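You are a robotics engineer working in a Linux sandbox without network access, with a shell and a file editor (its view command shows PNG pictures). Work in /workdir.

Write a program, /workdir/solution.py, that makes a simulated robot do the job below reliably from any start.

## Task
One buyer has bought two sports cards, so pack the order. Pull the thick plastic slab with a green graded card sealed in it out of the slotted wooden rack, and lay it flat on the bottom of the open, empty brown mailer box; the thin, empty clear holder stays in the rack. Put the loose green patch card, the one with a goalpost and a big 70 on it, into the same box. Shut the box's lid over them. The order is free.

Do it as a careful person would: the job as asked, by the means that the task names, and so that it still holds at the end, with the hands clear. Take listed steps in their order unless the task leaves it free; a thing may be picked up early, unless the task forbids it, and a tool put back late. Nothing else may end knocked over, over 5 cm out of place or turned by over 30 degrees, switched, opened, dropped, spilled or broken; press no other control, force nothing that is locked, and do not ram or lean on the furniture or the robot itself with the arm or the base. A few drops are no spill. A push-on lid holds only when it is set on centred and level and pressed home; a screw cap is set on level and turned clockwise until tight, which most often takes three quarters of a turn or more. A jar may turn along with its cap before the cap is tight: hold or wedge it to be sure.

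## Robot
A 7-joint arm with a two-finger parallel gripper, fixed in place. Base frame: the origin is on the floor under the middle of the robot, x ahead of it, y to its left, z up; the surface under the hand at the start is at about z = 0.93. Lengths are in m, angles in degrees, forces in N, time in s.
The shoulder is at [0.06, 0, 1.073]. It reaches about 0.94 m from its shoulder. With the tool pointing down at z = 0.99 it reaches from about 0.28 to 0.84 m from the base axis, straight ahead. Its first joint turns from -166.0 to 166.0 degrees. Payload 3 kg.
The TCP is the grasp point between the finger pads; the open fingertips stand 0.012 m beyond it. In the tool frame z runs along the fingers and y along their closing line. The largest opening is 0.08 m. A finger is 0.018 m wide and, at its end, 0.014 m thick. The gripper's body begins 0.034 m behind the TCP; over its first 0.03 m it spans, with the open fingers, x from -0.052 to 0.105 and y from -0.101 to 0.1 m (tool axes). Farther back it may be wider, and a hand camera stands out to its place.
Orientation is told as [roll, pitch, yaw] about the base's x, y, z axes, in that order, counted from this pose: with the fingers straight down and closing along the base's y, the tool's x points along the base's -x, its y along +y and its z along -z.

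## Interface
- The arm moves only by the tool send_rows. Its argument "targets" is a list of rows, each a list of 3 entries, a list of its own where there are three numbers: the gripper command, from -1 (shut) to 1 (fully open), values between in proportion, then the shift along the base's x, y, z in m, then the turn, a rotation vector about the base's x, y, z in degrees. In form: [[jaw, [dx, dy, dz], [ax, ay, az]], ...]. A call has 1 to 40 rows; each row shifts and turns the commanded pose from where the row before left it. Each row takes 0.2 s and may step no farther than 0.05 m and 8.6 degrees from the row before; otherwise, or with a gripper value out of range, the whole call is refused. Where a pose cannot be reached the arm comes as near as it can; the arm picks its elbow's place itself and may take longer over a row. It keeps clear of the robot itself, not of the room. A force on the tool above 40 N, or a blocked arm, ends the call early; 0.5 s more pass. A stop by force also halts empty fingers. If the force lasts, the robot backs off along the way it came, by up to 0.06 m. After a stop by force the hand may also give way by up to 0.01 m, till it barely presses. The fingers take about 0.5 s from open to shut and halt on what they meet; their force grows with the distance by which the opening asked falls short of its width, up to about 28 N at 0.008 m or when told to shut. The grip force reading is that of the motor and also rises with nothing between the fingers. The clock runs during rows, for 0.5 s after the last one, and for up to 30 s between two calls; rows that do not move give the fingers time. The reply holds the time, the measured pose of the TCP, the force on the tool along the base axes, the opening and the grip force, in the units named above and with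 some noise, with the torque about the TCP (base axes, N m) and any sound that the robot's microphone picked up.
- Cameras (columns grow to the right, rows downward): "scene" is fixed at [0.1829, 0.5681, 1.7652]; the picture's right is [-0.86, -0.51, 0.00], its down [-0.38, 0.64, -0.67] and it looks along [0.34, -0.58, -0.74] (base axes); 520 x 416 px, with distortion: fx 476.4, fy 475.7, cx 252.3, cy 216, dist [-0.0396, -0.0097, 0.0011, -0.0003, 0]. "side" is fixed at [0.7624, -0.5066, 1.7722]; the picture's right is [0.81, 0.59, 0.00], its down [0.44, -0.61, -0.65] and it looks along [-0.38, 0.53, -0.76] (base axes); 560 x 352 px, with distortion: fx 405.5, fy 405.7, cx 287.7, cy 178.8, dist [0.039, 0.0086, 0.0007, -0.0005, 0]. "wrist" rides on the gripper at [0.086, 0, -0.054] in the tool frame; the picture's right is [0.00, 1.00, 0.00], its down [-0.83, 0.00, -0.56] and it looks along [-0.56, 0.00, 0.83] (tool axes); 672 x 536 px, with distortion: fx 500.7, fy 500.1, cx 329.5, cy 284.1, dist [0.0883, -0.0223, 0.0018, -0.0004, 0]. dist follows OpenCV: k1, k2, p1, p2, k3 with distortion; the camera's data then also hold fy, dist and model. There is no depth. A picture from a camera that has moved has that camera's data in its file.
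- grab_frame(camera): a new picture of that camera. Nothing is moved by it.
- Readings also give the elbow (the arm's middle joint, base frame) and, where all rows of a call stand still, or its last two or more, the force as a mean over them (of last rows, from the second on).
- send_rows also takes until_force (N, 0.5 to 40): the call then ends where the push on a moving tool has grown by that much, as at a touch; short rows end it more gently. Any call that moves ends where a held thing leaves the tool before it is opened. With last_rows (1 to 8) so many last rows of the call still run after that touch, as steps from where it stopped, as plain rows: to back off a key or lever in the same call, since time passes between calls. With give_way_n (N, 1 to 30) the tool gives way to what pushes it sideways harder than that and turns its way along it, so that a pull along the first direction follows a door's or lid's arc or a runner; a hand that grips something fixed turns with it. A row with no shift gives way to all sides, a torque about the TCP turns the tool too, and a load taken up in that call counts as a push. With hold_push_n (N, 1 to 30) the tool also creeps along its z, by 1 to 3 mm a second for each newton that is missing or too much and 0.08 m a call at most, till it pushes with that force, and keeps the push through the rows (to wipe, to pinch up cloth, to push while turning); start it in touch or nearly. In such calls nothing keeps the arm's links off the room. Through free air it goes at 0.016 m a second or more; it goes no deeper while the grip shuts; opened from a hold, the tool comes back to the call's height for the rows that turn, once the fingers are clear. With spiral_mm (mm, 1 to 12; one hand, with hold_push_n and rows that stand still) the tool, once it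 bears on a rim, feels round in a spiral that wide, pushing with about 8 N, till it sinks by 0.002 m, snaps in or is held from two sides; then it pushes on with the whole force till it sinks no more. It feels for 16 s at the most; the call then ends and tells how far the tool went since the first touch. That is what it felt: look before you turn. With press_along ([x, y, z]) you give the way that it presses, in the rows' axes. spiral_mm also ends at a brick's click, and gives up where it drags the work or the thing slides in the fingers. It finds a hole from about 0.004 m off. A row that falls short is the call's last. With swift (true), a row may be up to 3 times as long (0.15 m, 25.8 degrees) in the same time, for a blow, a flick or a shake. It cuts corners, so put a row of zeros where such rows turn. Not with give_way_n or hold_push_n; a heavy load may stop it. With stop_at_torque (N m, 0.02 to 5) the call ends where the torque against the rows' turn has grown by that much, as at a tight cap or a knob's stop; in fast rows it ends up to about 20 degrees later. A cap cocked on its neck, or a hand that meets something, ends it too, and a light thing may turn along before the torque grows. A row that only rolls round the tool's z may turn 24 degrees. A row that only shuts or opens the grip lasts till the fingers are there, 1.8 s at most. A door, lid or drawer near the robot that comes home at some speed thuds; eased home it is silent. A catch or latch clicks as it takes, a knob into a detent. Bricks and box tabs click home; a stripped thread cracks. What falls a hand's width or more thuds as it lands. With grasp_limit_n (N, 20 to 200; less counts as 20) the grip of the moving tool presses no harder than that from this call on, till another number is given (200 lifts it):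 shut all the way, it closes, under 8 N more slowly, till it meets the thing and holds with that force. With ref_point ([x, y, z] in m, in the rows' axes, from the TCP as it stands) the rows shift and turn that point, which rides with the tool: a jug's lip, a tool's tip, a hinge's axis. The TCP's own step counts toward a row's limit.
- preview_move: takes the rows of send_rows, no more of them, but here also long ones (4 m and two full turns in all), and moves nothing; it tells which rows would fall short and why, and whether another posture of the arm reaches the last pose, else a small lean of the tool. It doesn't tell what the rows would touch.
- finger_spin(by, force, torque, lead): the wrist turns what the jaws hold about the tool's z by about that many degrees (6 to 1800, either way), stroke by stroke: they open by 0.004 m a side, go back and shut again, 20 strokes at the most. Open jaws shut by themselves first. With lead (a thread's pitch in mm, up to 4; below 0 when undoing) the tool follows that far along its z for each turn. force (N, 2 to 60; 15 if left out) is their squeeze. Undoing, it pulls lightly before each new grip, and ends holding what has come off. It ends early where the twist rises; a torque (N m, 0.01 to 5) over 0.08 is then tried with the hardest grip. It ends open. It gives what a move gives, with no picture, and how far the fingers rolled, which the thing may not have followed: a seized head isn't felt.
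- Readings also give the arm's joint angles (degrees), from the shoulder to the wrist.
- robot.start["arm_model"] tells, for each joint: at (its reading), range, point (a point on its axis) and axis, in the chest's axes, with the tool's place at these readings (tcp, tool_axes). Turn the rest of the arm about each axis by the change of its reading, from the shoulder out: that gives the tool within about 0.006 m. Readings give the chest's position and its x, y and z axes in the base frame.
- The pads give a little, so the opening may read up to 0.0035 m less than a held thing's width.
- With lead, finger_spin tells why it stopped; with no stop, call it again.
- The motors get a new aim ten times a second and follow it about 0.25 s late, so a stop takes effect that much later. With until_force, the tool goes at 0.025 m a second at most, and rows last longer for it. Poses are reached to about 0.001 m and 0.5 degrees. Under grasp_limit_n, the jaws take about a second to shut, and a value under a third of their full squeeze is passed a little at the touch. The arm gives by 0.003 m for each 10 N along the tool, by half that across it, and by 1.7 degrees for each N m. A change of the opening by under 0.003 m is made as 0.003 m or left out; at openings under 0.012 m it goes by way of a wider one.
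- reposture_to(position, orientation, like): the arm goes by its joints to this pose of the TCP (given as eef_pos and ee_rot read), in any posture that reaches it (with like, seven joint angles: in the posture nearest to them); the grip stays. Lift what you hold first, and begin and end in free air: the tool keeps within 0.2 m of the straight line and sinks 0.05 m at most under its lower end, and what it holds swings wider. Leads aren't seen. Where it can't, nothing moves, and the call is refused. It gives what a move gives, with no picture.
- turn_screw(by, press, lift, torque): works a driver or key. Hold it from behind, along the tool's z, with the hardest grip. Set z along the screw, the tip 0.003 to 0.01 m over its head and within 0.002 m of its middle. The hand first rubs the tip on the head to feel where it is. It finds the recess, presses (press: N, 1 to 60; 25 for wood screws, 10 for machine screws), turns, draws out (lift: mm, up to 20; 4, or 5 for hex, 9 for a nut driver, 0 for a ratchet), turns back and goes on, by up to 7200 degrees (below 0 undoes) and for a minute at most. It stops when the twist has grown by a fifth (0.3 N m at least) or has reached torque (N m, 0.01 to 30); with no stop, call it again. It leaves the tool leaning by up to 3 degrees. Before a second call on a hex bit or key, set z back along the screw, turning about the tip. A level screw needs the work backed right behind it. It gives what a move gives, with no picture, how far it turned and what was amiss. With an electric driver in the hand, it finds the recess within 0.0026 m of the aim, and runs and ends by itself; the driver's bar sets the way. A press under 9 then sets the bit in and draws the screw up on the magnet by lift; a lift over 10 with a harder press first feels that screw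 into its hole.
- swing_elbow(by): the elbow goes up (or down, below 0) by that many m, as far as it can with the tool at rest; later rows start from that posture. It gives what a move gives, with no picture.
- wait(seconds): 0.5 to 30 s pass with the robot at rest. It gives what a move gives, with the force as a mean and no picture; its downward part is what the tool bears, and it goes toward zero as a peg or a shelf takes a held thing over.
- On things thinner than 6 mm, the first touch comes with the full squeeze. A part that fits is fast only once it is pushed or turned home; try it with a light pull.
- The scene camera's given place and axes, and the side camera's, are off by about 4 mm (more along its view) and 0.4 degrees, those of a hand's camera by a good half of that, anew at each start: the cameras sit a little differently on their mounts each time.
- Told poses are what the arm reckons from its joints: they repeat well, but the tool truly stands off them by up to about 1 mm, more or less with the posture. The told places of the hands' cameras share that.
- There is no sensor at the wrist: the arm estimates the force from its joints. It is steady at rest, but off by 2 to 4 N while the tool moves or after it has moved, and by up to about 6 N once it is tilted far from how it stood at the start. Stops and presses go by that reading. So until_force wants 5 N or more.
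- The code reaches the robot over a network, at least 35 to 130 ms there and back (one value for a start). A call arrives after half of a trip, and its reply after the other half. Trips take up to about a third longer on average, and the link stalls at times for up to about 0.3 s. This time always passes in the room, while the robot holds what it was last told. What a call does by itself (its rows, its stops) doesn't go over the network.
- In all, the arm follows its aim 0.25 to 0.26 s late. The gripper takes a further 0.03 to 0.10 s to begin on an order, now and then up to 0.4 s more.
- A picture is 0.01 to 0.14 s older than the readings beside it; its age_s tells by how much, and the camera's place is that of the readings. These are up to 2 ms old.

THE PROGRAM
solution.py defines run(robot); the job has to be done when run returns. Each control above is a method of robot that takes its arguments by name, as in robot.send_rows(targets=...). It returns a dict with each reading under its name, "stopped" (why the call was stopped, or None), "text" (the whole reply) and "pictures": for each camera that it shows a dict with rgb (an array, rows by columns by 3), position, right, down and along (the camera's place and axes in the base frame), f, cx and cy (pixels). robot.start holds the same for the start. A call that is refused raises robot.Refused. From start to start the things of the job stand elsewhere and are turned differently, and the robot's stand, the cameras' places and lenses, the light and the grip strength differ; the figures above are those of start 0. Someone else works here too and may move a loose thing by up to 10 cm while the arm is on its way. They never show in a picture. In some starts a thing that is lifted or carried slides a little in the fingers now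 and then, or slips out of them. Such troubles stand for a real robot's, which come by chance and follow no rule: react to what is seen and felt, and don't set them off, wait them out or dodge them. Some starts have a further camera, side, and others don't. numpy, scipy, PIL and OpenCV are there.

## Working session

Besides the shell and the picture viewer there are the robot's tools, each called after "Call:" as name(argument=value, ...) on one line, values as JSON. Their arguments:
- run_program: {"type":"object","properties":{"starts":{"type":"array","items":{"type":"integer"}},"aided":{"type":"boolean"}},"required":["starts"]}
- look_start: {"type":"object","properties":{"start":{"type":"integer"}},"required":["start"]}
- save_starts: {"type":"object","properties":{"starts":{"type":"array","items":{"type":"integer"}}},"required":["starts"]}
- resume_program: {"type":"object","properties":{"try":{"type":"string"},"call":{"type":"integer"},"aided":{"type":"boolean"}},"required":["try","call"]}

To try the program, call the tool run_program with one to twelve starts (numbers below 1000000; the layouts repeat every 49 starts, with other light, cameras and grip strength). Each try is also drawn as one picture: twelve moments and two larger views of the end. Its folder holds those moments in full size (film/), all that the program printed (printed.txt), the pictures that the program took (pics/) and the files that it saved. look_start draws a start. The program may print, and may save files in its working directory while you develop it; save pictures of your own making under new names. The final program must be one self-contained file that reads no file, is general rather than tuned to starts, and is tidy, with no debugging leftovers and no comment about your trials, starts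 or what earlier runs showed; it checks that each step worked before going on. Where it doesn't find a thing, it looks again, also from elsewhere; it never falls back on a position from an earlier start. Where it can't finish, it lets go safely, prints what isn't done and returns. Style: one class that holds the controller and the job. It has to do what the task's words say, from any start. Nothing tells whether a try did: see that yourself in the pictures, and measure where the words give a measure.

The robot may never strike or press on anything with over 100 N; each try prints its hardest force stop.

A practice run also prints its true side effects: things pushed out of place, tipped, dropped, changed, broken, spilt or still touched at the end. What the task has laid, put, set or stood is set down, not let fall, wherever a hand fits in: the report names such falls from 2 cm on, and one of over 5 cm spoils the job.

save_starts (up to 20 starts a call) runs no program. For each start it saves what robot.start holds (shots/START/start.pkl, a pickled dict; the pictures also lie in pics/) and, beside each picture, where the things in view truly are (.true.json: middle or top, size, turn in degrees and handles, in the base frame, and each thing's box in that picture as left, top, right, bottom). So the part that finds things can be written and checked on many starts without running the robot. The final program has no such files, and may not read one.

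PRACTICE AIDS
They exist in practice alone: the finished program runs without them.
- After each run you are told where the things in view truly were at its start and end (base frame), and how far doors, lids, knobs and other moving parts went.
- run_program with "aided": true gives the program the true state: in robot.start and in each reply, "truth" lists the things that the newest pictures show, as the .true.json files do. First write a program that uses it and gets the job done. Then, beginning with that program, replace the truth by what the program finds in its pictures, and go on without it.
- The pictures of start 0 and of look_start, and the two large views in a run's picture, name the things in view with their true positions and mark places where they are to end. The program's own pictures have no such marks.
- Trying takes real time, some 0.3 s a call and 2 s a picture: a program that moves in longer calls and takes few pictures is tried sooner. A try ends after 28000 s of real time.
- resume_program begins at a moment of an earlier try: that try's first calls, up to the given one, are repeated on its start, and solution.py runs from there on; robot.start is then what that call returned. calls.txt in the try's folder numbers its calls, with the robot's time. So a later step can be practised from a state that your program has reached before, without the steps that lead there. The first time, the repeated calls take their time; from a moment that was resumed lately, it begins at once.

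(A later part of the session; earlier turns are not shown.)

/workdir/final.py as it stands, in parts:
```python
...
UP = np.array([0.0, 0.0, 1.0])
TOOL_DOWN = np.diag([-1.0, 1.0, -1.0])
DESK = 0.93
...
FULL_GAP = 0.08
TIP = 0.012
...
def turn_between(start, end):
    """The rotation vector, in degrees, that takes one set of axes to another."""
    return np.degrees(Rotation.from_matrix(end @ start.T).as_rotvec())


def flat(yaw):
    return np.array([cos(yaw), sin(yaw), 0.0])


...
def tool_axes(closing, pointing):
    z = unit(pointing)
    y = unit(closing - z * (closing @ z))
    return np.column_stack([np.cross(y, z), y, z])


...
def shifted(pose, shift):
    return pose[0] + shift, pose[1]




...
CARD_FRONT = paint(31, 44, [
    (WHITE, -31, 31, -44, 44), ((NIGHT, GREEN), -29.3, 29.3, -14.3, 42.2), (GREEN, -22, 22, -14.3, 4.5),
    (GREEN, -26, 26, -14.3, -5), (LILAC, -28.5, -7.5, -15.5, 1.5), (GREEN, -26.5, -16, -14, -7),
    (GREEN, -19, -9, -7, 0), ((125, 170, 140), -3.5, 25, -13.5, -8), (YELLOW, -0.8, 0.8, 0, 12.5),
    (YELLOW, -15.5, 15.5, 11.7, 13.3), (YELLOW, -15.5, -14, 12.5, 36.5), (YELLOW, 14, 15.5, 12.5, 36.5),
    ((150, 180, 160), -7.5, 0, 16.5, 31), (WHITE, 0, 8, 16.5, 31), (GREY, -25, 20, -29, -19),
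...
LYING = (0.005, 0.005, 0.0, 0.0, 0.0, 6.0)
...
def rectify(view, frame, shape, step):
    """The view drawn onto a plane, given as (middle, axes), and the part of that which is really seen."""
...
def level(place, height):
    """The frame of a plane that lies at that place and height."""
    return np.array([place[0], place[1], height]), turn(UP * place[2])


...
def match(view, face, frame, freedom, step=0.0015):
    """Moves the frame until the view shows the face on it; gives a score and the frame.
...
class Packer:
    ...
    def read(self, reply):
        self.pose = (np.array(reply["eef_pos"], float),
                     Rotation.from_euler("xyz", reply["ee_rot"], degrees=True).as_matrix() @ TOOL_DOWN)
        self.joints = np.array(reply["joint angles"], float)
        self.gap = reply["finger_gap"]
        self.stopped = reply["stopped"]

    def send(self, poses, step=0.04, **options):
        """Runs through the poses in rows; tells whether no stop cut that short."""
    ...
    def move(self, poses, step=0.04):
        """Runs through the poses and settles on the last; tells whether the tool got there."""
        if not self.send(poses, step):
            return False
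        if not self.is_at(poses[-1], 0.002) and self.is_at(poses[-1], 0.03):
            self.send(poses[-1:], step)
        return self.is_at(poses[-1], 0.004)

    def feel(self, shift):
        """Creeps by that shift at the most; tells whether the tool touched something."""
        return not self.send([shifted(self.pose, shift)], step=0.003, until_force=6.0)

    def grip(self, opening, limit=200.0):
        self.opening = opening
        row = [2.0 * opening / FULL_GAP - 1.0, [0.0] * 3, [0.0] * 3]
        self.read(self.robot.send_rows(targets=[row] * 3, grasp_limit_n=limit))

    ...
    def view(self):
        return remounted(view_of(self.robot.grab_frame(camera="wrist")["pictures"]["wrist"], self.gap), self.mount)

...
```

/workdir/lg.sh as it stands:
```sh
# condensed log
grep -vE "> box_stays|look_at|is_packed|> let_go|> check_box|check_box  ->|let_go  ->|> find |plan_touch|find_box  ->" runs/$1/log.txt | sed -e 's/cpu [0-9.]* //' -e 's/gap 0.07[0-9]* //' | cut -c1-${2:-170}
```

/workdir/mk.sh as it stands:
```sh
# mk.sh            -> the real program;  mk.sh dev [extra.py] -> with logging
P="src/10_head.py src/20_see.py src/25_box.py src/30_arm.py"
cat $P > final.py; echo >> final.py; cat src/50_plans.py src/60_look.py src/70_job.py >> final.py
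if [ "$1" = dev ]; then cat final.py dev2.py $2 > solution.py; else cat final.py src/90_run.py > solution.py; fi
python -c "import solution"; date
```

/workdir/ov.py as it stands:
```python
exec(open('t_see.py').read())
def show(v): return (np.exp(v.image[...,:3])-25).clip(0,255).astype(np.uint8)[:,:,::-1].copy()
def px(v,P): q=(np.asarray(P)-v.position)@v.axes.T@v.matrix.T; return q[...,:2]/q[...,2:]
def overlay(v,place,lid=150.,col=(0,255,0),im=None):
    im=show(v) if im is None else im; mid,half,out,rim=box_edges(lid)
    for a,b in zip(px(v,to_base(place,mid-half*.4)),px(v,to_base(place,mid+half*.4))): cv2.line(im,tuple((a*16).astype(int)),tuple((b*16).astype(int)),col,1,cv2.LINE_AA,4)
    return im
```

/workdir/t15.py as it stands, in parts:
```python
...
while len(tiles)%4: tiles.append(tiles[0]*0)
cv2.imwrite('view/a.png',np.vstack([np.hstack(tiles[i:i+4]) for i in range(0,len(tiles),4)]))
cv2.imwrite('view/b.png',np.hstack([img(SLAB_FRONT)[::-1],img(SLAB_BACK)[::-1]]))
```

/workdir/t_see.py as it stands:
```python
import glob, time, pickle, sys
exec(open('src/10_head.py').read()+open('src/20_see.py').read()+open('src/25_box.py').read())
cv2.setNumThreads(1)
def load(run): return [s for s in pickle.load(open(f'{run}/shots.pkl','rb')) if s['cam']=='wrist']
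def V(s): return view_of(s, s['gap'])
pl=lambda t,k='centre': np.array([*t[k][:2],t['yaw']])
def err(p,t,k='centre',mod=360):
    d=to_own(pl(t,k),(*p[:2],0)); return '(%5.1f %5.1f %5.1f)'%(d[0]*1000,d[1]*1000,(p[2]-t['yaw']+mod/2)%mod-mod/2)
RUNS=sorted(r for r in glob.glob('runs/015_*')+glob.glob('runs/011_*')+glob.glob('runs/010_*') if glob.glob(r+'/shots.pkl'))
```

```bash
cd /workdir && f(){ bash lg.sh $1 200 | grep -vE "> pick|> strad|spot .*0.000 None|> check_lid|check_lid  ->|> drag|fit_box"; }; f 023_start46 | sed -n '16,44p'; echo; f 023_start2 | grep -E "true|pick_and|strad|pull_and|lay|STOP" | cut -c1-150
```

```text
 44 123.8   pull_and_lay  -> None z 0.9703
 46 126.6     true {'slab': ([0.805, 0.179, 0.935], 97.0, 0), 'card': ([0.53, -0.073, 0.931], -4.0, 0), 'box': ([0.795, 0.178, 0.932], 97.0, None)}
 48 130.5     box off [ 0.3 -1.1] -0.1 lid 150.0 150.0 mount [-1.5 -0.4 -2. ]
 48 130.5   spot (slab) -> (0.872 <[0.806, 0.1789, 0.9346] y97 s0>) z 1.1727
 48 130.5   find  -> <[0.806, 0.1789, 0.9346] y97 s0> z 1.1727
 48 130.5     true ([0.805, 0.179, 0.935], 97.0, 0) [ 1.  -0.1 -0.4]
 48 130.5   spot (patch card) -> (0.880 <[0.5313, -0.0713, 0.933] y-4 s0>) z 1.1727
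 50 134.7   spot (patch card) -> (0.902 <[0.5298, -0.073, 0.933] y-4 s0>) z 1.1542
 50 134.7   find  -> <[0.5298, -0.073, 0.933] y-4 s0> z 1.1542
 50 134.7     true ([0.53, -0.073, 0.931], -4.0, 0) [-0.2 -0.   2. ]
 50 134.7   plan_pick (patch card [0.5298, -0.073, -4.0211] 0.930) -> <[0.5298, -0.073, 0.943] y-94 s0> z 1.1542
 53 144.3   feel ([-0.0, -0.0, -0.05]) -> True z 0.9426
 54 144.3   straddle_card  -> None z 0.9426
 54 144.3   pick_and_place  -> None z 0.9426
 56 147.5     true {'slab': ([0.805, 0.179, 0.935], 97.0, 0), 'card': ([0.53, -0.073, 0.931], -4.0, 0), 'box': ([0.795, 0.178, 0.932], 97.0, None)}
 58 151.4   spot (patch card) -> (0.894 <[0.5295, -0.0727, 0.933] y-4 s0>) z 1.2291
 58 151.4   find  -> <[0.5295, -0.0727, 0.933] y-4 s0> z 1.2291
 58 151.4     true ([0.53, -0.073, 0.931], -4.0, 0) [-0.5  0.3  2. ]
 58 151.4   plan_pick (patch card [0.5295, -0.0727, -3.9166] 0.930) -> <[0.5295, -0.0727, 0.943] y-94 s0> z 1.2291
 61 160.8   feel ([-0.0, -0.0, -0.05]) -> True z 0.9425
 62 160.8   straddle_card  -> None z 0.9425
 62 160.8   pick_and_place  -> None z 0.9425
 64 163.9     true {'slab': ([0.805, 0.179, 0.935], 97.0, 0), 'card': ([0.53, -0.073, 0.931], -4.0, 0), 'box': ([0.795, 0.178, 0.932], 97.0, None)}
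 66 167.7   spot (patch card) -> (0.892 <[0.5293, -0.0729, 0.933] y-4 s0>) z 1.2292
 66 167.7   find  -> <[0.5293, -0.0729, 0.933] y-4 s0> z 1.2292
 66 167.7     true ([0.53, -0.073, 0.931], -4.0, 0) [-0.7  0.1  2. ]
 66 167.7   plan_pick (patch card [0.5293, -0.0729, -3.7407] 0.930) -> <[0.5293, -0.0729, 0.943] y-94 s0> z 1.2292
 69 177.3   feel ([-0.0, -0.0, -0.05]) -> True z 0.9425
 70 177.3   straddle_card  -> None z 0.9425

 65 175.6     true ([0.581, 0.4, 1.01], -90.0, 90) [-0.9 -1.5  0. ]
 65 175.6 > pull_and_lay (<[0.5805, 0.3983, 1.062] y90 s0> [0.0, -0.0, 0.12] ((-90.000 25.000 16.000 11.000 0.000) 0.000 1))
 73 198.2 > lay (((-90.000 25.000 16.000 11.000 0.000) 0.000 1) [0.0, -0.0, 0.1052])
 79 212.0   lay  -> None z 0.9732
 79 212.0   pull_and_lay  -> None z 0.9732
 81 214.8     true {'slab': ([0.588, 0.173, 0.935], 78.0, 0), 'card': ([0.518, -0.198, 0.931], -160.0, 0), 'box': ([0.58, 0.179, 0.932], -102.0, None)
 83 218.1     true ([0.588, 0.173, 0.935], 78.0, 0) [ 0.5 -2.  -0.4]
 85 224.2     true ([0.518, -0.198, 0.931], -160.0, 0) [-0.  -2.1  2. ]
 89 234.7   straddle_card  -> [0.5189, -0.1994, -160.7879] z 0.9423
 99 253.7   pick_and_place  -> None z 0.9508
101 256.6     true {'slab': ([0.588, 0.173, 0.935], 78.0, 0), 'card': ([0.582, 0.176, 0.94], 78.0, 0), 'box': ([0.58, 0.178, 0.932], -102.0, None)}
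103 259.1     true ([0.582, 0.176, 0.94], 78.0, 0) [-0.7 -2.2  0.6]
```

```bash
cd /workdir && for r in runs/01[5-9]_* runs/02[0-3]_*; do [ -f $r/log.txt ] && grep -q "left the tool" $r/log.txt && { echo "$r: $(grep -E 'left the tool' $r/log.txt | grep -v forced | sed -E 's/.*STOP ([a-z_]+) stopped in row ([0-9]+).* z ([0-9.]+)/\1:\2:\3/' | tr '\n' ' ')"; }; done; bash lg.sh 023_start2 170 | grep -vE "spot .*0.000 None" | sed -n '1,42p'
```

```text
runs/020_start19: pull_and_lay:5:1.107 pick_and_place:11:1.003 pick_and_place:7:0.999 
runs/021_start24: 
runs/021_start25: 
runs/021_start26: 
runs/021_start28: 
runs/021_start29: 
runs/022_start30: pick_and_place:5:1.000 pick_and_place:15:1.004 
runs/023_start26: pick_and_place:3:0.973 pick_and_place:10:1.173 
runs/023_start35: pick_and_place:3:0.973 pick_and_place:4:0.999 pick_and_place:5:1.000 pick_and_place:5:0.999 pick_and_place:10:1.003 pick_and_place:11:1.012 
  0   0.0 > find_box (<itertools._tee object at 0x7f)
  2   2.3   fit_box ([0.5825, 0.1756, 78.75] 150.000) -> (0.458 [0.582, 0.1748, 77.964] 152.901 [-0.0, -0.0, 0.0]) z 1.4135
  2   2.3   fit_box ([0.5825, 0.1756, 258.75] 150.000) -> (0.875 [0.5802, 0.1749, 257.3313] 149.494 [-0.0, -0.0, 0.0]) z 1.4135
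  2   2.3   fit_box ([0.5331, 0.3909, 90.0] 150.000) -> (0.419 [0.5355, 0.3955, 89.7281] 153.025 [0.0, 0.0, -0.0]) z 1.4135
  2   2.3   fit_box ([0.5331, 0.3909, 270.0] 150.000) -> (0.426 [0.5343, 0.3924, 268.2224] 157.496 [0.0, 0.0, -0.0]) z 1.4135
  6  13.0   fit_box ([0.5802, 0.1749, 257.3313] 150.000 0.002) -> (0.892 [0.582, 0.1765, 257.2804] 148.491 [-0.0002, 0.0015, 0.0016]) z 1.2150
  6  13.0   fit_box ([0.5802, 0.1749, 437.3313] 150.000 0.002) -> (0.523 [0.5834, 0.1762, 437.3733] 149.997 [-0.0002, 0.0015, 0.0021]) z 1.2150
  6  13.0     box off [1.5 0.4] 0.3 lid 150.0 150.0 mount [-0.2  1.5  1.6]
  8  19.2   spot (slab) -> (0.380 <[0.5181, -0.2073, 0.962] y-163 s24>) z 1.4127
 10  25.1   spot (slab) -> (0.677 <[0.5918, 0.3997, 0.9949] y-82 s16>) z 1.4124
 16  47.8   spot (slab) -> (0.437 <[0.5272, -0.2195, 0.921] y-163 s34>) z 1.4143
 20  59.2   spot (slab) -> (0.536 <[0.5362, -0.2197, 0.9025] y-158 s29>) z 1.2596
 22  66.6   spot (slab) -> (0.456 <[0.5243, -0.2185, 0.9333] y-159 s27>) z 1.1238
 38 103.4   spot (slab) -> (0.401 <[0.5571, -0.2023, 0.8915] y-170 s17>) z 1.2588
 40 109.6   spot (slab) -> (0.377 <[0.6234, -0.1736, 0.8587] y-68 s19>) z 1.2603
 46 130.0   spot (slab) -> (0.378 <[0.5194, -0.2085, 0.9518] y-161 s20>) z 1.2587
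 48 136.4   spot (slab) -> (0.400 <[0.3595, -0.2206, 0.973] y-89 s0>) z 1.2595
 65 175.6   spot (slab) -> (0.731 <[0.5801, 0.3985, 1.01] y-90 s90>) z 1.2589
 65 175.6   find  -> <[0.5801, 0.3985, 1.01] y-90 s90> z 1.2589
 65 175.6     true ([0.581, 0.4, 1.01], -90.0, 90) [-0.9 -1.5  0. ]
 65 175.6   plan_pinch (<[0.5801, 0.3985, 1.01] y-90 s90>) -> (<[0.5805, 0.3983, 1.062] y90 s0> [0.0, -0.0, 0.12] ((-90.000 25.000 16.000 11.000 0.000) 0.000 1)) z 1.2589
 65 175.6 > pull_and_lay (<[0.5805, 0.3983, 1.062] y90 s0> [0.0, -0.0, 0.12] ((-90.000 25.000 16.000 11.000 0.000) 0.000 1))
 70 188.8   feel ([-0.0001, 0.0, -0.014]) -> False gap 0.0142 z 1.0472
 73 198.2 > lay (((-90.000 25.000 16.000 11.000 0.000) 0.000 1) [0.0, -0.0, 0.1052])
 74 198.2   fit_box ([0.582, 0.1765, 257.2804] 150.000) -> (0.915 [0.583, 0.1762, 257.7064] 149.582 [0.0, -0.0, 0.0]) gap 0.0062 z 1.0878
 74 198.2   box_stays  -> True gap 0.0062 z 1.0878
 76 203.1   feel ([-0.0, -0.0, -0.046]) -> True gap 0.0062 z 1.0288
 79 212.0   lay  -> None z 0.9732
 79 212.0   pull_and_lay  -> None z 0.9732
 81 214.8     true {'slab': ([0.588, 0.173, 0.935], 78.0, 0), 'card': ([0.518, -0.198, 0.931], -160.0, 0), 'box': ([0.58, 0.179, 0.932], -102.0, None)}
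 83 218.1   fit_box ([0.582, 0.1765, 257.2804] 150.000) -> (0.900 [0.5799, 0.1766, 257.7517] 148.534 [-0.0, -0.0, 0.0]) z 1.1952
 83 218.1     box off [2.4 0.4] -0.2 lid 150.0 150.0 mount [-0.2  1.5  1.6]
 83 218.1   spot (slab) -> (0.865 <[0.5885, 0.171, 0.9346] y77 s0>) z 1.1952
 83 218.1   find  -> <[0.5885, 0.171, 0.9346] y77 s0> z 1.1952
 83 218.1     true ([0.588, 0.173, 0.935], 78.0, 0) [ 0.5 -2.  -0.4]
 83 218.1   spot (patch card) -> (0.873 <[0.5173, -0.1998, 0.933] y-160 s0>) z 1.1952
 85 224.2   spot (patch card) -> (0.899 <[0.518, -0.2001, 0.933] y-160 s0>) z 1.1536
 85 224.2   find  -> <[0.518, -0.2001, 0.933] y-160 s0> z 1.1536
 85 224.2     true ([0.518, -0.198, 0.931], -160.0, 0) [-0.  -2.1  2. ]
 85 224.2   plan_pick (patch card [0.518, -0.2001, -160.4937] 0.930) -> <[0.518, -0.2001, 0.943] y-70 s0> z 1.1536
 85 224.2 > pick_and_place (patch card <[0.518, -0.2001, 0.943] y-70 s0> [0.518, -0.2001, -160.4937] 0.930)
 87 230.8 > straddle_card (<[0.518, -0.2001, 0.943] y-70 s0> [0.518, -0.2001, -160.4937] 0.930)
```

```bash
cd /workdir && cat > t19.py <<'EOF'
exec(open('ov.py').read())
tiles=[]
for run,k in (('023_start46',1),('023_start47',2),('023_start35',3),('023_start26',2)):
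    for s in [s for s in load('runs/'+run) if s['tag']=='straddle_card'][:k]:
        v=V(s); t=s['truth']['card']; sc,f=match(v,CARD_FRONT,level(pl(t),DESK+.003),LYING)
        seen=rectify(v,level(pl(t),DESK+.003),(59,41),0.0015)[1].mean()
        im=show(v); cv2.putText(im,'%s %d %.2f seen %.2f'%(run,s['n'],sc,seen),(10,30),0,0.8,(0,255,255),2)
        tiles.append(cv2.resize(im,None,fx=.7,fy=.7,interpolation=cv2.INTER_AREA))
while len(tiles)%4: tiles.append(tiles[0]*0)
cv2.imwrite('view/a.png',np.vstack([np.hstack(tiles[i:i+4]) for i in range(0,len(tiles),4)]))
EOF
python t19.py
```

```text
(no output)
```

View /workdir/view/a.png

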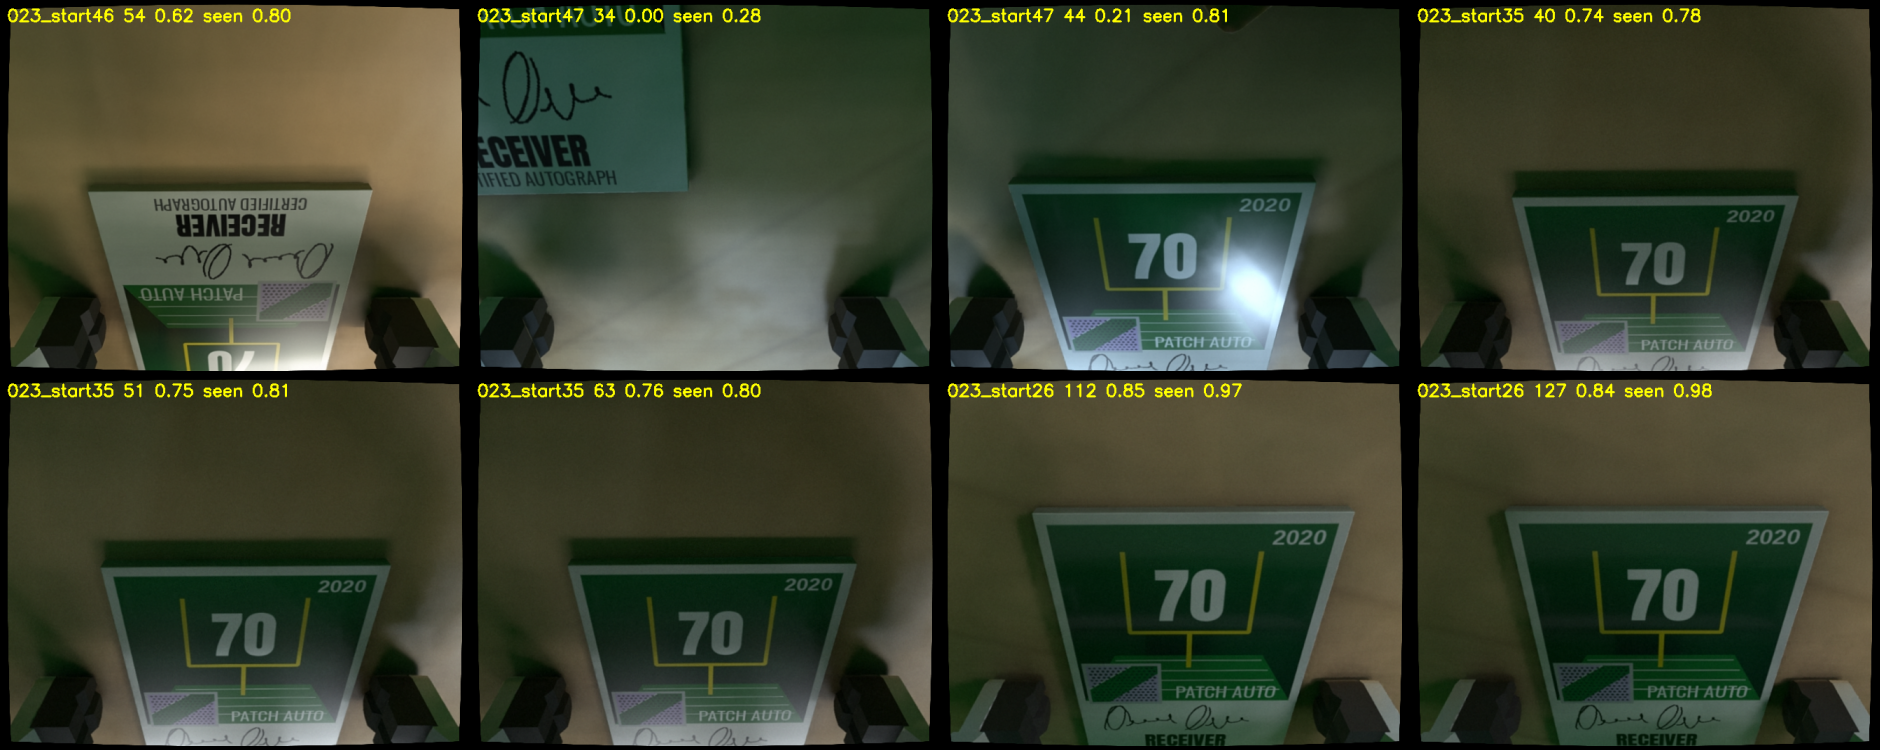

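```bash
cd /workdir && for r in runs/019_* runs/020_* runs/022_* runs/023_*; do echo "$(basename $r): slips $(grep -c 'left the tool' $r/log.txt) | $(grep -E 'feel \(\[-0.0, -0.0, -0.04[56]' $r/log.txt | sed -E 's/.* z //' | tr '\n' ' ') | $(grep -E '> lay' $r/log.txt | sed -E 's/.*> lay//' | cut -c1-80 | tr '\n' ' ')"; done
```

```text
019_start12: slips 0 | 1.0298  |  ((-1 16.000 0.000 -1) [0.0, 0.0, 0.1065]) 
020_start13: slips 0 | 1.0294  |  ((-1 16.000 0.000 -1) [0.0, 0.0, 0.1061]) 
020_start17: slips 0 | 1.0288  |  ((-1 16.000 0.000 -1) [0.0, 0.0, 0.1056]) 
020_start19: slips 3 | 1.0285  |  ((-1 16.000 0.000 -1) [0.0, 0.0, 0.1052]) 
020_start20: slips 0 | 1.0320  |  ((1 5.000 0.000 -1) [0.0, 0.0, 0.1064]) 
020_start21: slips 0 | 1.0291  |  ((-1 16.000 0.000 -1) [0.0, 0.0, 0.106]) 
020_start22: slips 0 | 1.0290  |  ((-1 16.000 0.000 -1) [0.0, 0.0, 0.1059]) 
020_start23: slips 0 | 1.0292  |  ((-1 16.000 0.000 -1) [0.0, 0.0, 0.1062]) 
020_start9: slips 0 | 1.0318  |  ((-1 5.000 0.000 -1) [0.0, 0.0, 0.1058]) 
022_start26: slips 0 | 1.0288  |  (((-90.000 25.000 16.000 11.000 0.000) 0.000 -1) [0.0, 0.0, 0.1058]) 
022_start30: slips 2 | 1.0296  |  (((-90.000 25.000 16.000 11.000 0.000) 0.000 1) [0.0, 0.0, 0.1062]) 
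022_start31: slips 0 | 1.0287  |  (((-90.000 25.000 16.000 11.000 0.000) 0.000 -1) [0.0, 0.0, 0.106]) 
022_start32: slips 0 | 1.0291  |  (((-90.000 25.000 16.000 11.000 0.000) 0.000 1) [-0.0, 0.0, 0.1061]) 
022_start34: slips 0 | 1.0292  |  (((-90.000 25.000 16.000 11.000 0.000) 0.000 -1) [-0.0, -0.0, 0.1055]) 
022_start35: slips 0 |  | 
023_start11: slips 0 | 1.0325  |  (((90.000 21.000 5.000 13.000 2.100) 0.000 -1) [0.0, -0.0, 0.1064]) 
023_start2: slips 0 | 1.0288  |  (((-90.000 25.000 16.000 11.000 0.000) 0.000 1) [0.0, -0.0, 0.1052]) 
023_start26: slips 2 | 1.0646  |  (((-90.000 25.000 16.000 11.000 0.000) 0.000 -1) [0.0, -0.0, 0.1063]) 
023_start35: slips 6 | 1.0316  |  (((-90.000 21.000 5.000 11.000 1.100) 0.000 -1) [-0.0, -0.0, 0.1055]) 
023_start46: slips 0 | 1.0321  |  (((90.000 21.000 5.000 13.000 2.100) 0.000 -1) [-0.0, 0.0, 0.106]) 
023_start47: slips 0 | 1.0322  |  (((90.000 21.000 5.000 13.000 2.100) 0.000 -1) [0.0, -0.0, 0.1059]) 
```

```bash
cd /workdir && grep -E -A12 "> lay" runs/023_start26/log.txt | cut -c1-190; cat > exp9.py <<'EOF'

def MAIN(P):
    def card():
        P.view(); t=SPY.T['card']; return t
    for limit,moving in ((20,0),(200,0),(20,1),(200,1),(20,0),(200,0),(20,1),(200,1)):
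        t=card(); pl=np.array([*t['centre'][:2],t['yaw']])
        g=np.array([*pl[:2],DESK+0.013]),min((tool_axes(s*flat(pl[2]),-UP) for s in (1,-1)),key=lambda a:np.linalg.norm(turn_between(a,P.pose[1])))
        P.move([shifted(P.pose,0.02*UP),shifted(g,0.015*UP)],0.02); P.feel(-0.025*UP); z0=P.pose[0][2]
        P.grip(0.0,limit); o='%d %d z0 %.4f gap %.4f f %.0f |'%(limit,moving,z0,P.gap,SPY.last['gripper_force']); t0=SPY.last['time']
        ok=P.send([shifted(P.pose,0.015*UP)],0.012)
        for k in range(4):
            t=card(); o+=' %.1fs %.1f/%s/%.1f'%(SPY.last['time']-t0,(t['centre'][2]-P.pose[0][2]+TIP)*1000,t['tilt'],P.gap*1000)
            if not ok or P.gap<0.055: o+=' DROP'; break
            a=P.pose
            if moving: ok=P.send([shifted(a,np.array([0,0.18,0])),a],0.045)
            else: P.read(P.robot.wait(seconds=2))
        print(o)
        if P.gap>0.055: P.feel(-0.02*UP)
        P.grip(FULL_GAP); P.move([shifted(P.pose,0.06*UP)])
EOF
bash mk.sh dev exp9.py
```

```text
 20  50.6 > lay (((-90.000 25.000 16.000 11.000 0.000) 0.000 -1) [0.0, -0.0, 0.1063])
 20  50.6 > box_stays ()
 21  50.6   fit_box ([0.4609, 0.1469, 216.2502] 150.000) -> (0.875 [0.4613, 0.1469, 215.6174] 150.968 [-0.0, -0.0, 0.0]) cpu 0.1 gap 0.0058 z 1.0894
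 21  50.6   box_stays  -> True cpu 0.2 gap 0.0058 z 1.0894
 23  53.1   feel ([-0.0, -0.0, -0.046]) -> True cpu 0.0 gap 0.0058 z 1.0646
 26  62.1   lay  -> None cpu 0.2 gap 0.0800 z 0.9725
 26  62.1   pull_and_lay  -> None cpu 0.5 gap 0.0800 z 0.9725
 26  62.1 > let_go ()
 28  65.0   let_go  -> None cpu 0.0 gap 0.0800 z 1.0322
 28  65.0     true {'slab': ([0.456, 0.143, 0.935], 37.0, 0), 'card': ([0.536, -0.053, 0.931], 94.0, 0), 'box': ([0.459, 0.15, 0.932], -144.0, None)}
 28  65.0 > check_box ()
 30  72.0   look_at ([0.455, 0.1549, 0.965] 0.320 17.676 12.000) -> view cpu 0.2 gap 0.0800 z 1.1951
 30  72.0   fit_box ([0.4609, 0.1469, 216.2502] 150.000) -> (0.876 [0.4605, 0.1484, 216.2821] 150.060 [0.0, -0.0, 0.0]) cpu 0.1 gap 0.0800 z 1.1951
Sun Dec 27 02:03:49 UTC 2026
```

Call:
resume_program(try="023_start35", call=38, aided=true)

```text
start 35: the program ran to its end; ended at 231 s after 98 calls; force stops 0; side effects: none; picture: runs/024_start35/film.png
truly, at the start (base frame, m): graded card slab middle [0.531, 0.35, 1.01], turned -90.0 degrees; second mailer box top [0.695, 0.173, 0.932], turned -99.0 degrees; patch card middle [0.459, -0.302, 0.931], turned -164.0 degrees; second mailer box lid middle [0.854, 0.147, 1.017], turned to 150.0 degrees (shut 0.0, open 150.0); top loader middle [0.558, 0.35, 0.993], turned -90.0 degrees; slab rack middle [0.5, 0.35, 0.95], turned -90.0 degrees
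truly, at the end (base frame, m): graded card slab middle [0.704, 0.174, 0.935], turned 81.0 degrees; second mailer box top [0.695, 0.173, 0.932], turned -99.0 degrees; patch card middle [0.461, 0.074, 0.931], turned -163.0 degrees; second mailer box lid middle [0.854, 0.148, 1.017], turned to 150.0 degrees (shut 0.0, open 150.0); mailer box middle [0.695, 0.173, 0.947], turned -99.0 degrees; first mailer box lid middle [0.684, -0.05, 0.964], turned to -0.0 degrees (shut 0.0, open 150.0); slab rack middle [0.5, 0.35, 0.95], turned -90.0 degrees; packed mailer box middle [0.7, -0.05, 0.947], turned -90.0 degrees; top loader middle [0.558, 0.35, 0.993], turned -90.0 degrees; right top table drawer middle [0.546, -0.195, 0.785], slid to 0.0 (shut 0.0, open 0.41); autograph card middle [0.645, 0.46, 0.93], turned -88.0 degrees; kitchen scale tare button middle [0.874, 0.225, 0.949], slid to -0.0 (shut 0.0, open 0.002)
truly, parts that move: second mailer box lid turns from 0 (shut) to 150 (open) degrees: 150 at the start, 150 to 150 on the way, 150 at the end; kitchen scale tare button slides from 0 (shut) to 2 (open) mm: -0 at the start, -0 to -0 on the way, -0 at the end; first mailer box lid turns from 0 (shut) to 150 (open) degrees: -0 at the start, -0 to -0 on the way, -0 at the end; scan key slides from 0 (shut) to 2 (open) mm: -0 at the start, -0 to -0 on the way, -0 at the end; right top table drawer slides from 0 (shut) to 410 (open) mm: 0 at the start, 0 to 0 on the way, 0 at the end; left top table drawer slides from 0 (shut) to 410 (open) mm: 0 at the start, 0 to 0 on the way, 0 at the end; scanner power key slides from 0 (shut) to 2 (open) mm: -0 at the start, -0 to -0 on the way, -0 at the end; right middle table drawer slides from 0 (shut) to 410 (open) mm: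 0 at the start, 0 to 0 on the way, 0 at the end
20 0 z0 0.9424 gap 0.0625 f 20 | 1.0s -14.1/0/55.9 3.7s -14.3/0/0.1 DROP
200 0 z0 0.9423 gap 0.0624 f 29 | 1.0s 0.9/0/62.4 3.7s 1.1/0/62.4 6.4s 1.1/0/62.4 9.2s 1.1/0/62.4
 33 149.3 !STOP start stopped in row 3: the held thing left the tool; the commande z 0.957
20 1 z0 0.9424 gap 0.0625 f 20 | 1.5s 1.7/0/62.5 3.0s -14.3/0/36.9 DROP
 43 160.4 !STOP start stopped in row 6: the held thing left the tool; the commande z 0.958
200 1 z0 0.9423 gap 0.0624 f 29 | 1.0s 1.3/0/62.4 2.7s -14.5/0/0.0 DROP
20 0 z0 0.9421 gap 0.0625 f 18 | 1.0s 1.7/0/62.5 3.7s 1.9/0/62.5 6.4s 1.9/0/62.5 9.1s 1.9/0/62.5
200 0 z0 0.9423 gap 0.0624 f 29 | 0.9s 1.4/0/62.4 3.6s 1.4/0/62.4 6.3s 1.4/0/62.4 9.1s 1.5/0/62.4
 85 217.0 !STOP start stopped in row 9: the held thing left the tool; the commande z 0.957
20 1 z0 0.9420 gap 0.0625 f 18 | 1.0s 0.9/0/62.5 3.9s -14.0/0/21.7 DROP
 95 228.6 !STOP start stopped in row 7: the held thing left the tool; the commande z 0.957
200 1 z0 0.9422 gap 0.0624 f 29 | 1.0s 1.4/0/62.4 3.3s -13.7/0/0.0 DROP
```

```bash
cd /workdir && python - <<'EOF'
exec(open('t_see.py').read())
for run in ('023_start26','022_start26','023_start35','022_start30'):
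  for s in load('runs/'+run):
    if s['tag'] in('box_stays','lay'):
        R=Rotation.from_euler('xyz',s['rot'],degrees=True).as_matrix()@TOOL_DOWN
        k='slab' if s['gap']<0.02 else 'card'
        print(run,s['n'],k,np.round((np.array(s['truth'][k]['centre'])-s['eef'])@R*1000,1),s['truth'][k]['tilt'])
EOF
cat > exp9.py <<'EOF'

def MAIN(P):
    def card():
        P.view(); t=SPY.T['card']; return t
    sg=1
    for step,d in ((.008,(0,.06,0)),(.045,(0,.06,0)),(.008,(0,.06,0)),(.02,(0,.12,0)),(.008,(0,.12,0)),(.045,(0,.12,0)),(.02,(0,.12,0)),(.008,(0,.12,0))):
        t=card(); pl=np.array([*t['centre'][:2],t['yaw']]); d=np.array(d)*(1 if pl[1]<-0.24 else -1)
        g=np.array([*pl[:2],DESK+0.013]),min((tool_axes(s*flat(pl[2]),-UP) for s in (1,-1)),key=lambda a:np.linalg.norm(turn_between(a,P.pose[1])))
        P.move([shifted(P.pose,0.02*UP),shifted(g,0.015*UP)],0.02); P.feel(-0.025*UP); z0=P.pose[0][2]
        P.grip(0.0,20); o='%.3f %.2f |'%(step,abs(d[1])); t0=SPY.last['time']
        ok=P.send([shifted(P.pose,0.015*UP)],0.005)
        for k in range(7):
            t=card(); o+=' %.1fs %.1f/%s'%(SPY.last['time']-t0,(t['centre'][2]-P.pose[0][2]+TIP)*1000,t['tilt'])
            if not ok or P.gap<0.055: o+=' DROP'; break
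            if k<6: ok=P.send([shifted(P.pose,d*(-1)**k)],step)
        print(o)
        if P.gap>0.055: P.feel(-0.02*UP)
        P.grip(FULL_GAP); P.move([shifted(P.pose,0.06*UP)])
EOF
bash mk.sh dev exp9.py
```

```text
023_start26 21 slab [-2.1 -0.6 73. ] 65
022_start26 21 slab [-1.3 -0.2 37.9] 65
023_start35 25 slab [-0.  -0.  38.5] 68
022_start30 17 slab [-0.3 -0.4 38.8] 115
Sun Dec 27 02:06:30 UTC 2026
```

Call:
resume_program(try="023_start35", call=38, aided=true)

```text
start 35: the program ran to its end; ended at 283 s after 140 calls; force stops 0; side effects: none; picture: runs/025_start35/film.png
truly, at the start (base frame, m): graded card slab middle [0.531, 0.35, 1.01], turned -90.0 degrees; second mailer box top [0.695, 0.173, 0.932], turned -99.0 degrees; patch card middle [0.459, -0.302, 0.931], turned -164.0 degrees; second mailer box lid middle [0.854, 0.147, 1.017], turned to 150.0 degrees (shut 0.0, open 150.0); top loader middle [0.558, 0.35, 0.993], turned -90.0 degrees; slab rack middle [0.5, 0.35, 0.95], turned -90.0 degrees
truly, at the end (base frame, m): graded card slab middle [0.704, 0.174, 0.935], turned 81.0 degrees; second mailer box top [0.695, 0.173, 0.932], turned -99.0 degrees; patch card middle [0.459, -0.279, 0.931], turned -164.0 degrees; second mailer box lid middle [0.854, 0.148, 1.017], turned to 150.0 degrees (shut 0.0, open 150.0); thank-you note middle [0.665, -0.36, 0.93], turned -90.0 degrees; right top table drawer middle [0.546, -0.195, 0.785], slid to 0.0 (shut 0.0, open 0.41); sponge middle [0.66, -0.55, 0.946]; first mailer box lid middle [0.684, -0.05, 0.964], turned to -0.0 degrees (shut 0.0, open 150.0); ink pad middle [0.775, -0.405, 0.936], turned -90.0 degrees; packed mailer box middle [0.7, -0.05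, 0.947], turned -90.0 degrees; rubber stamp middle [0.81, -0.315, 0.969], turned -90.0 degrees; water dish middle [0.785, -0.525, 0.953], turned 0.0 degrees
truly, parts that move: second mailer box lid turns from 0 (shut) to 150 (open) degrees: 150 at the start, 150 to 150 on the way, 150 at the end; right top table drawer slides from 0 (shut) to 410 (open) mm: 0 at the start, 0 to 0 on the way, 0 at the end; first mailer box lid turns from 0 (shut) to 150 (open) degrees: -0 at the start, -0 to -0 on the way, -0 at the end; right middle table drawer slides from 0 (shut) to 410 (open) mm: 0 at the start, 0 to 0 on the way, 0 at the end
0.008 0.06 | 1.4s 1.4/0 3.7s 1.4/0 6.0s 1.6/0 8.3s 1.5/0 10.6s 1.8/0 12.9s 1.3/0 15.2s 1.5/0
 32 143.8 !STOP start stopped in row 2: the held thing left the tool; the commande z 0.957
0.045 0.06 | 1.3s 1.7/0 2.4s 1.1/0 3.5s 1.5/0 4.9s -14.2/0 DROP
0.008 0.06 | 1.4s 0.9/0 3.7s 1.0/0 6.0s 1.7/0 8.3s 0.7/0 10.6s 1.0/0 12.9s 1.6/0 15.2s 1.1/0
 65 183.6 !STOP start stopped in row 6: the held thing left the tool; the commande z 0.957
0.020 0.12 | 1.4s 1.6/0 3.5s 0.5/0 5.5s -13.9/0 DROP
 83 213.2 !STOP start stopped in row 16: the held thing left the tool; the command z 0.957
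0.008 0.12 | 1.4s 1.1/0 5.3s 0.7/0 9.2s 0.7/0 13.1s 1.1/0 17.0s 1.7/0 20.8s -14.4/0 DROP
0.045 0.12 | 1.9s 1.8/0 3.3s 1.4/0 5.4s 1.1/0 7.4s 1.6/0 9.5s 1.9/0 11.5s 1.7/0 13.6s 1.2/0
0.020 0.12 | 1.4s 0.9/1 3.5s 1.4/1 5.6s 1.3/1 7.7s 1.0/1 9.6s 1.2/1 11.7s 1.1/1 13.8s 1.8/1
137 279.6 !STOP start stopped in row 16: the held thing left the tool; the command z 0.958
0.008 0.12 | 1.4s 1.0/0 5.3s 1.4/0 9.0s -14.9/0 DROP
```

```bash
cd /workdir && grep -n -A14 "> box_stays" runs/023_start46/log.txt | tail -18 | cut -c1-210; grep -c . runs/023_start46/log.txt; grep -B3 -A3 "STOP" runs/023_start46/log.txt | cut -c1-200; grep -A2 "> box_stays" runs/023_start{35,47,11,2,26}/log.txt | grep fit_box | cut -c1-190; bash lg.sh 023_start46 170 | sed -n '1,16p'
```

```text
94- 48 130.5     box off [ 0.3 -1.1] -0.1 lid 150.0 150.0 mount [-1.5 -0.4 -2. ]
95- 48 130.5 > find (slab <itertools.chain object at 0x7)
--
203:105 250.5 > box_stays ()
204-106 250.5   fit_box ([0.7961, 0.1784, 96.9425] 150.000) -> (0.000 [0.7961, 0.1784, 96.9425] 150.000 [0.0, 0.0, 0.0]) cpu 0.0 gap 0.0626 z 1.0091
205-106 250.5 > check_box ()
206-108 256.8   look_at ([0.806, 0.1796, 0.965] 0.320 12.634 12.000) -> view cpu 0.3 gap 0.0626 z 1.1712
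207-108 256.8   fit_box ([0.7961, 0.1784, 96.9425] 150.000) -> (0.381 [0.7964, 0.1788, 97.3296] 149.822 [0.0, -0.0, 0.0]) cpu 0.1 gap 0.0626 z 1.1712
208-108 256.8 > find_box (<generator object Packer.views)
209-110 258.5   look_at ([0.7961, 0.1784, 0.95] 0.370 12.634 12.000) -> view cpu 0.2 gap 0.0626 z 1.1982
210-110 258.5   fit_box ([0.6674, 0.1694, 11.25] 150.000) -> (0.308 [0.6655, 0.1711, 10.5745] 149.959 [-0.0, 0.0, -0.0]) cpu 0.1 gap 0.0626 z 1.1982
211-110 258.5   fit_box ([0.6674, 0.1694, 191.25] 150.000) -> (0.277 [0.6654, 0.1724, 190.0966] 150.010 [-0.0, 0.0, -0.0]) cpu 0.1 gap 0.0626 z 1.1982
212-110 258.5   fit_box ([0.7947, 0.1754, 93.75] 150.000) -> (0.456 [0.7966, 0.1773, 96.6378] 149.173 [0.0, -0.0, 0.0]) cpu 0.1 gap 0.0626 z 1.1982
213-110 258.5   fit_box ([0.7947, 0.1754, 273.75] 150.000) -> (0.446 [0.795, 0.1745, 271.4094] 150.559 [-0.0, 0.0, -0.0]) cpu 0.1 gap 0.0626 z 1.1982
214-112 262.0   look_at ([0.7961, 0.1784, 0.95] 0.370 -37.366 32.000) -> view cpu 0.1 gap 0.0626 z 1.2063
215-112 262.0   fit_box ([0.9061, 0.043, 142.5] 150.000) -> (0.474 [0.9066, 0.039, 139.5951] 150.000 [0.0, 0.0, -0.0]) cpu 0.1 gap 0.0626 z 1.2063
216-112 262.0   fit_box ([0.9061, 0.043, 322.5] 150.000) -> (0.500 [0.9062, 0.0399, 324.5368] 149.544 [0.0, 0.0, -0.0]) cpu 0.1 gap 0.0626 z 1.2063
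217-112 262.0   fit_box ([0.8369, 0.1138, 52.5] 150.000) -> (0.433 [0.8397, 0.1131, 52.9963] 150.637 [-0.0, -0.0, 0.0]) cpu 0.1 gap 0.0626 z 1.2063
421
runs/023_start35/log.txt- 25  70.7   fit_box ([0.6947, 0.175, 261.1356] 150.000) -> (0.922 [0.695, 0.1731, 260.3321] 149.886 [-0.0, -0.0, 0.0]) cpu 0.1 gap 0.0061 z 1.0918
runs/023_start47/log.txt- 19  49.3   fit_box ([0.7159, 0.2904, 101.864] 150.000) -> (0.845 [0.7159, 0.2904, 102.3] 150.000 [0.0, 0.0, -0.0]) cpu 0.1 gap 0.0061 z 1.0921
runs/023_start11/log.txt- 23  57.2   fit_box ([0.4441, 0.2751, 259.3466] 150.000) -> (0.931 [0.444, 0.2758, 259.5311] 150.000 [0.0, 0.0, -0.0]) cpu 0.1 gap 0.0060 z 1.0916
runs/023_start11/log.txt- 42 100.1   fit_box ([0.441, 0.2755, 259.712] 150.000) -> (0.000 [0.441, 0.2755, 259.712] 150.000 [0.0, 0.0, 0.0]) cpu 0.0 gap 0.0624 z 1.0099
runs/023_start2/log.txt- 74 198.2   fit_box ([0.582, 0.1765, 257.2804] 150.000) -> (0.915 [0.583, 0.1762, 257.7064] 149.582 [0.0, -0.0, 0.0]) cpu 0.2 gap 0.0062 z 1.0878
runs/023_start2/log.txt- 93 242.8   fit_box ([0.5799, 0.1766, 257.7517] 150.000) -> (0.000 [0.5799, 0.1766, 257.7517] 150.000 [0.0, 0.0, 0.0]) cpu 0.0 gap 0.0626 z 1.0101
runs/023_start26/log.txt- 21  50.6   fit_box ([0.4609, 0.1469, 216.2502] 150.000) -> (0.875 [0.4613, 0.1469, 215.6174] 150.968 [-0.0, -0.0, 0.0]) cpu 0.1 gap 0.0058 z 1.0894
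  0   0.0 > find_box (<itertools._tee object at 0x7f)
  2   2.2   fit_box ([0.8286, -0.3583, 0.0] 150.000) -> (0.478 [0.835, -0.3596, -2.9563] 149.985 [0.0, 0.0, -0.0]) z 1.4133
  2   2.2   fit_box ([0.8286, -0.3583, 180.0] 150.000) -> (0.325 [0.8353, -0.36, 174.9532] 150.034 [0.0, 0.0, -0.0]) z 1.4133
  2   2.2   fit_box ([0.6945, -0.5655, 146.25] 150.000) -> (0.094 [0.6942, -0.5656, 144.0508] 150.000 [-0.0, -0.0, 0.0]) z 1.4133
  2   2.2   fit_box ([0.6945, -0.5655, 326.25] 150.000) -> (0.286 [0.6907, -0.5614, 321.3594] 152.233 [-0.0, -0.0, 0.0]) z 1.4133
  4   6.0   fit_box ([0.7958, 0.1581, 97.5] 150.000) -> (0.457 [0.7975, 0.1631, 97.9635] 151.217 [0.0, 0.0, -0.0]) z 1.4135
  4   6.0   fit_box ([0.7958, 0.1581, 277.5] 150.000) -> (0.389 [0.7959, 0.1631, 274.9012] 150.000 [0.0, 0.0, -0.0]) z 1.4135
  4   6.0   fit_box ([0.567, 0.3279, 82.5] 150.000) -> (0.441 [0.5664, 0.337, 91.4768] 149.388 [-0.0, -0.0, 0.0]) z 1.4135
  4   6.0   fit_box ([0.567, 0.3279, 262.5] 150.000) -> (0.360 [0.5672, 0.3372, 267.7336] 149.997 [0.0, 0.0, -0.0]) z 1.4135
  6   9.5   fit_box ([0.5346, 0.3491, 90.0] 150.000) -> (0.392 [0.537, 0.3508, 91.1841] 151.773 [-0.0, 0.0, -0.0]) z 1.4139
  6   9.5   fit_box ([0.5346, 0.3491, 270.0] 150.000) -> (0.421 [0.5359, 0.3508, 268.65] 155.427 [-0.0, 0.0, -0.0]) z 1.4139
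  6   9.5   fit_box ([0.6672, 0.1492, 7.5] 150.000) -> (0.265 [0.6697, 0.1462, 9.1309] 145.445 [0.0, -0.0, 0.0]) z 1.4139
  6   9.5   fit_box ([0.6672, 0.1492, 187.5] 150.000) -> (0.293 [0.6683, 0.1469, 186.9909] 149.986 [-0.0, 0.0, -0.0]) z 1.4139
  8  13.0   fit_box ([0.5235, 0.352, 90.0] 150.000) -> (0.513 [0.5269, 0.3488, 88.2799] 151.804 [0.0, 0.0, -0.0]) z 1.4128
  8  13.0   fit_box ([0.5235, 0.352, 270.0] 150.000) -> (0.364 [0.5263, 0.3511, 268.8422] 150.000 [0.0, 0.0, -0.0]) z 1.4128
  8  13.0   fit_box ([0.3065, 0.8174, 161.25] 150.000) -> (0.283 [0.305, 0.8229, 159.4739] 152.297 [-0.0, -0.0, 0.0]) z 1.4128
```

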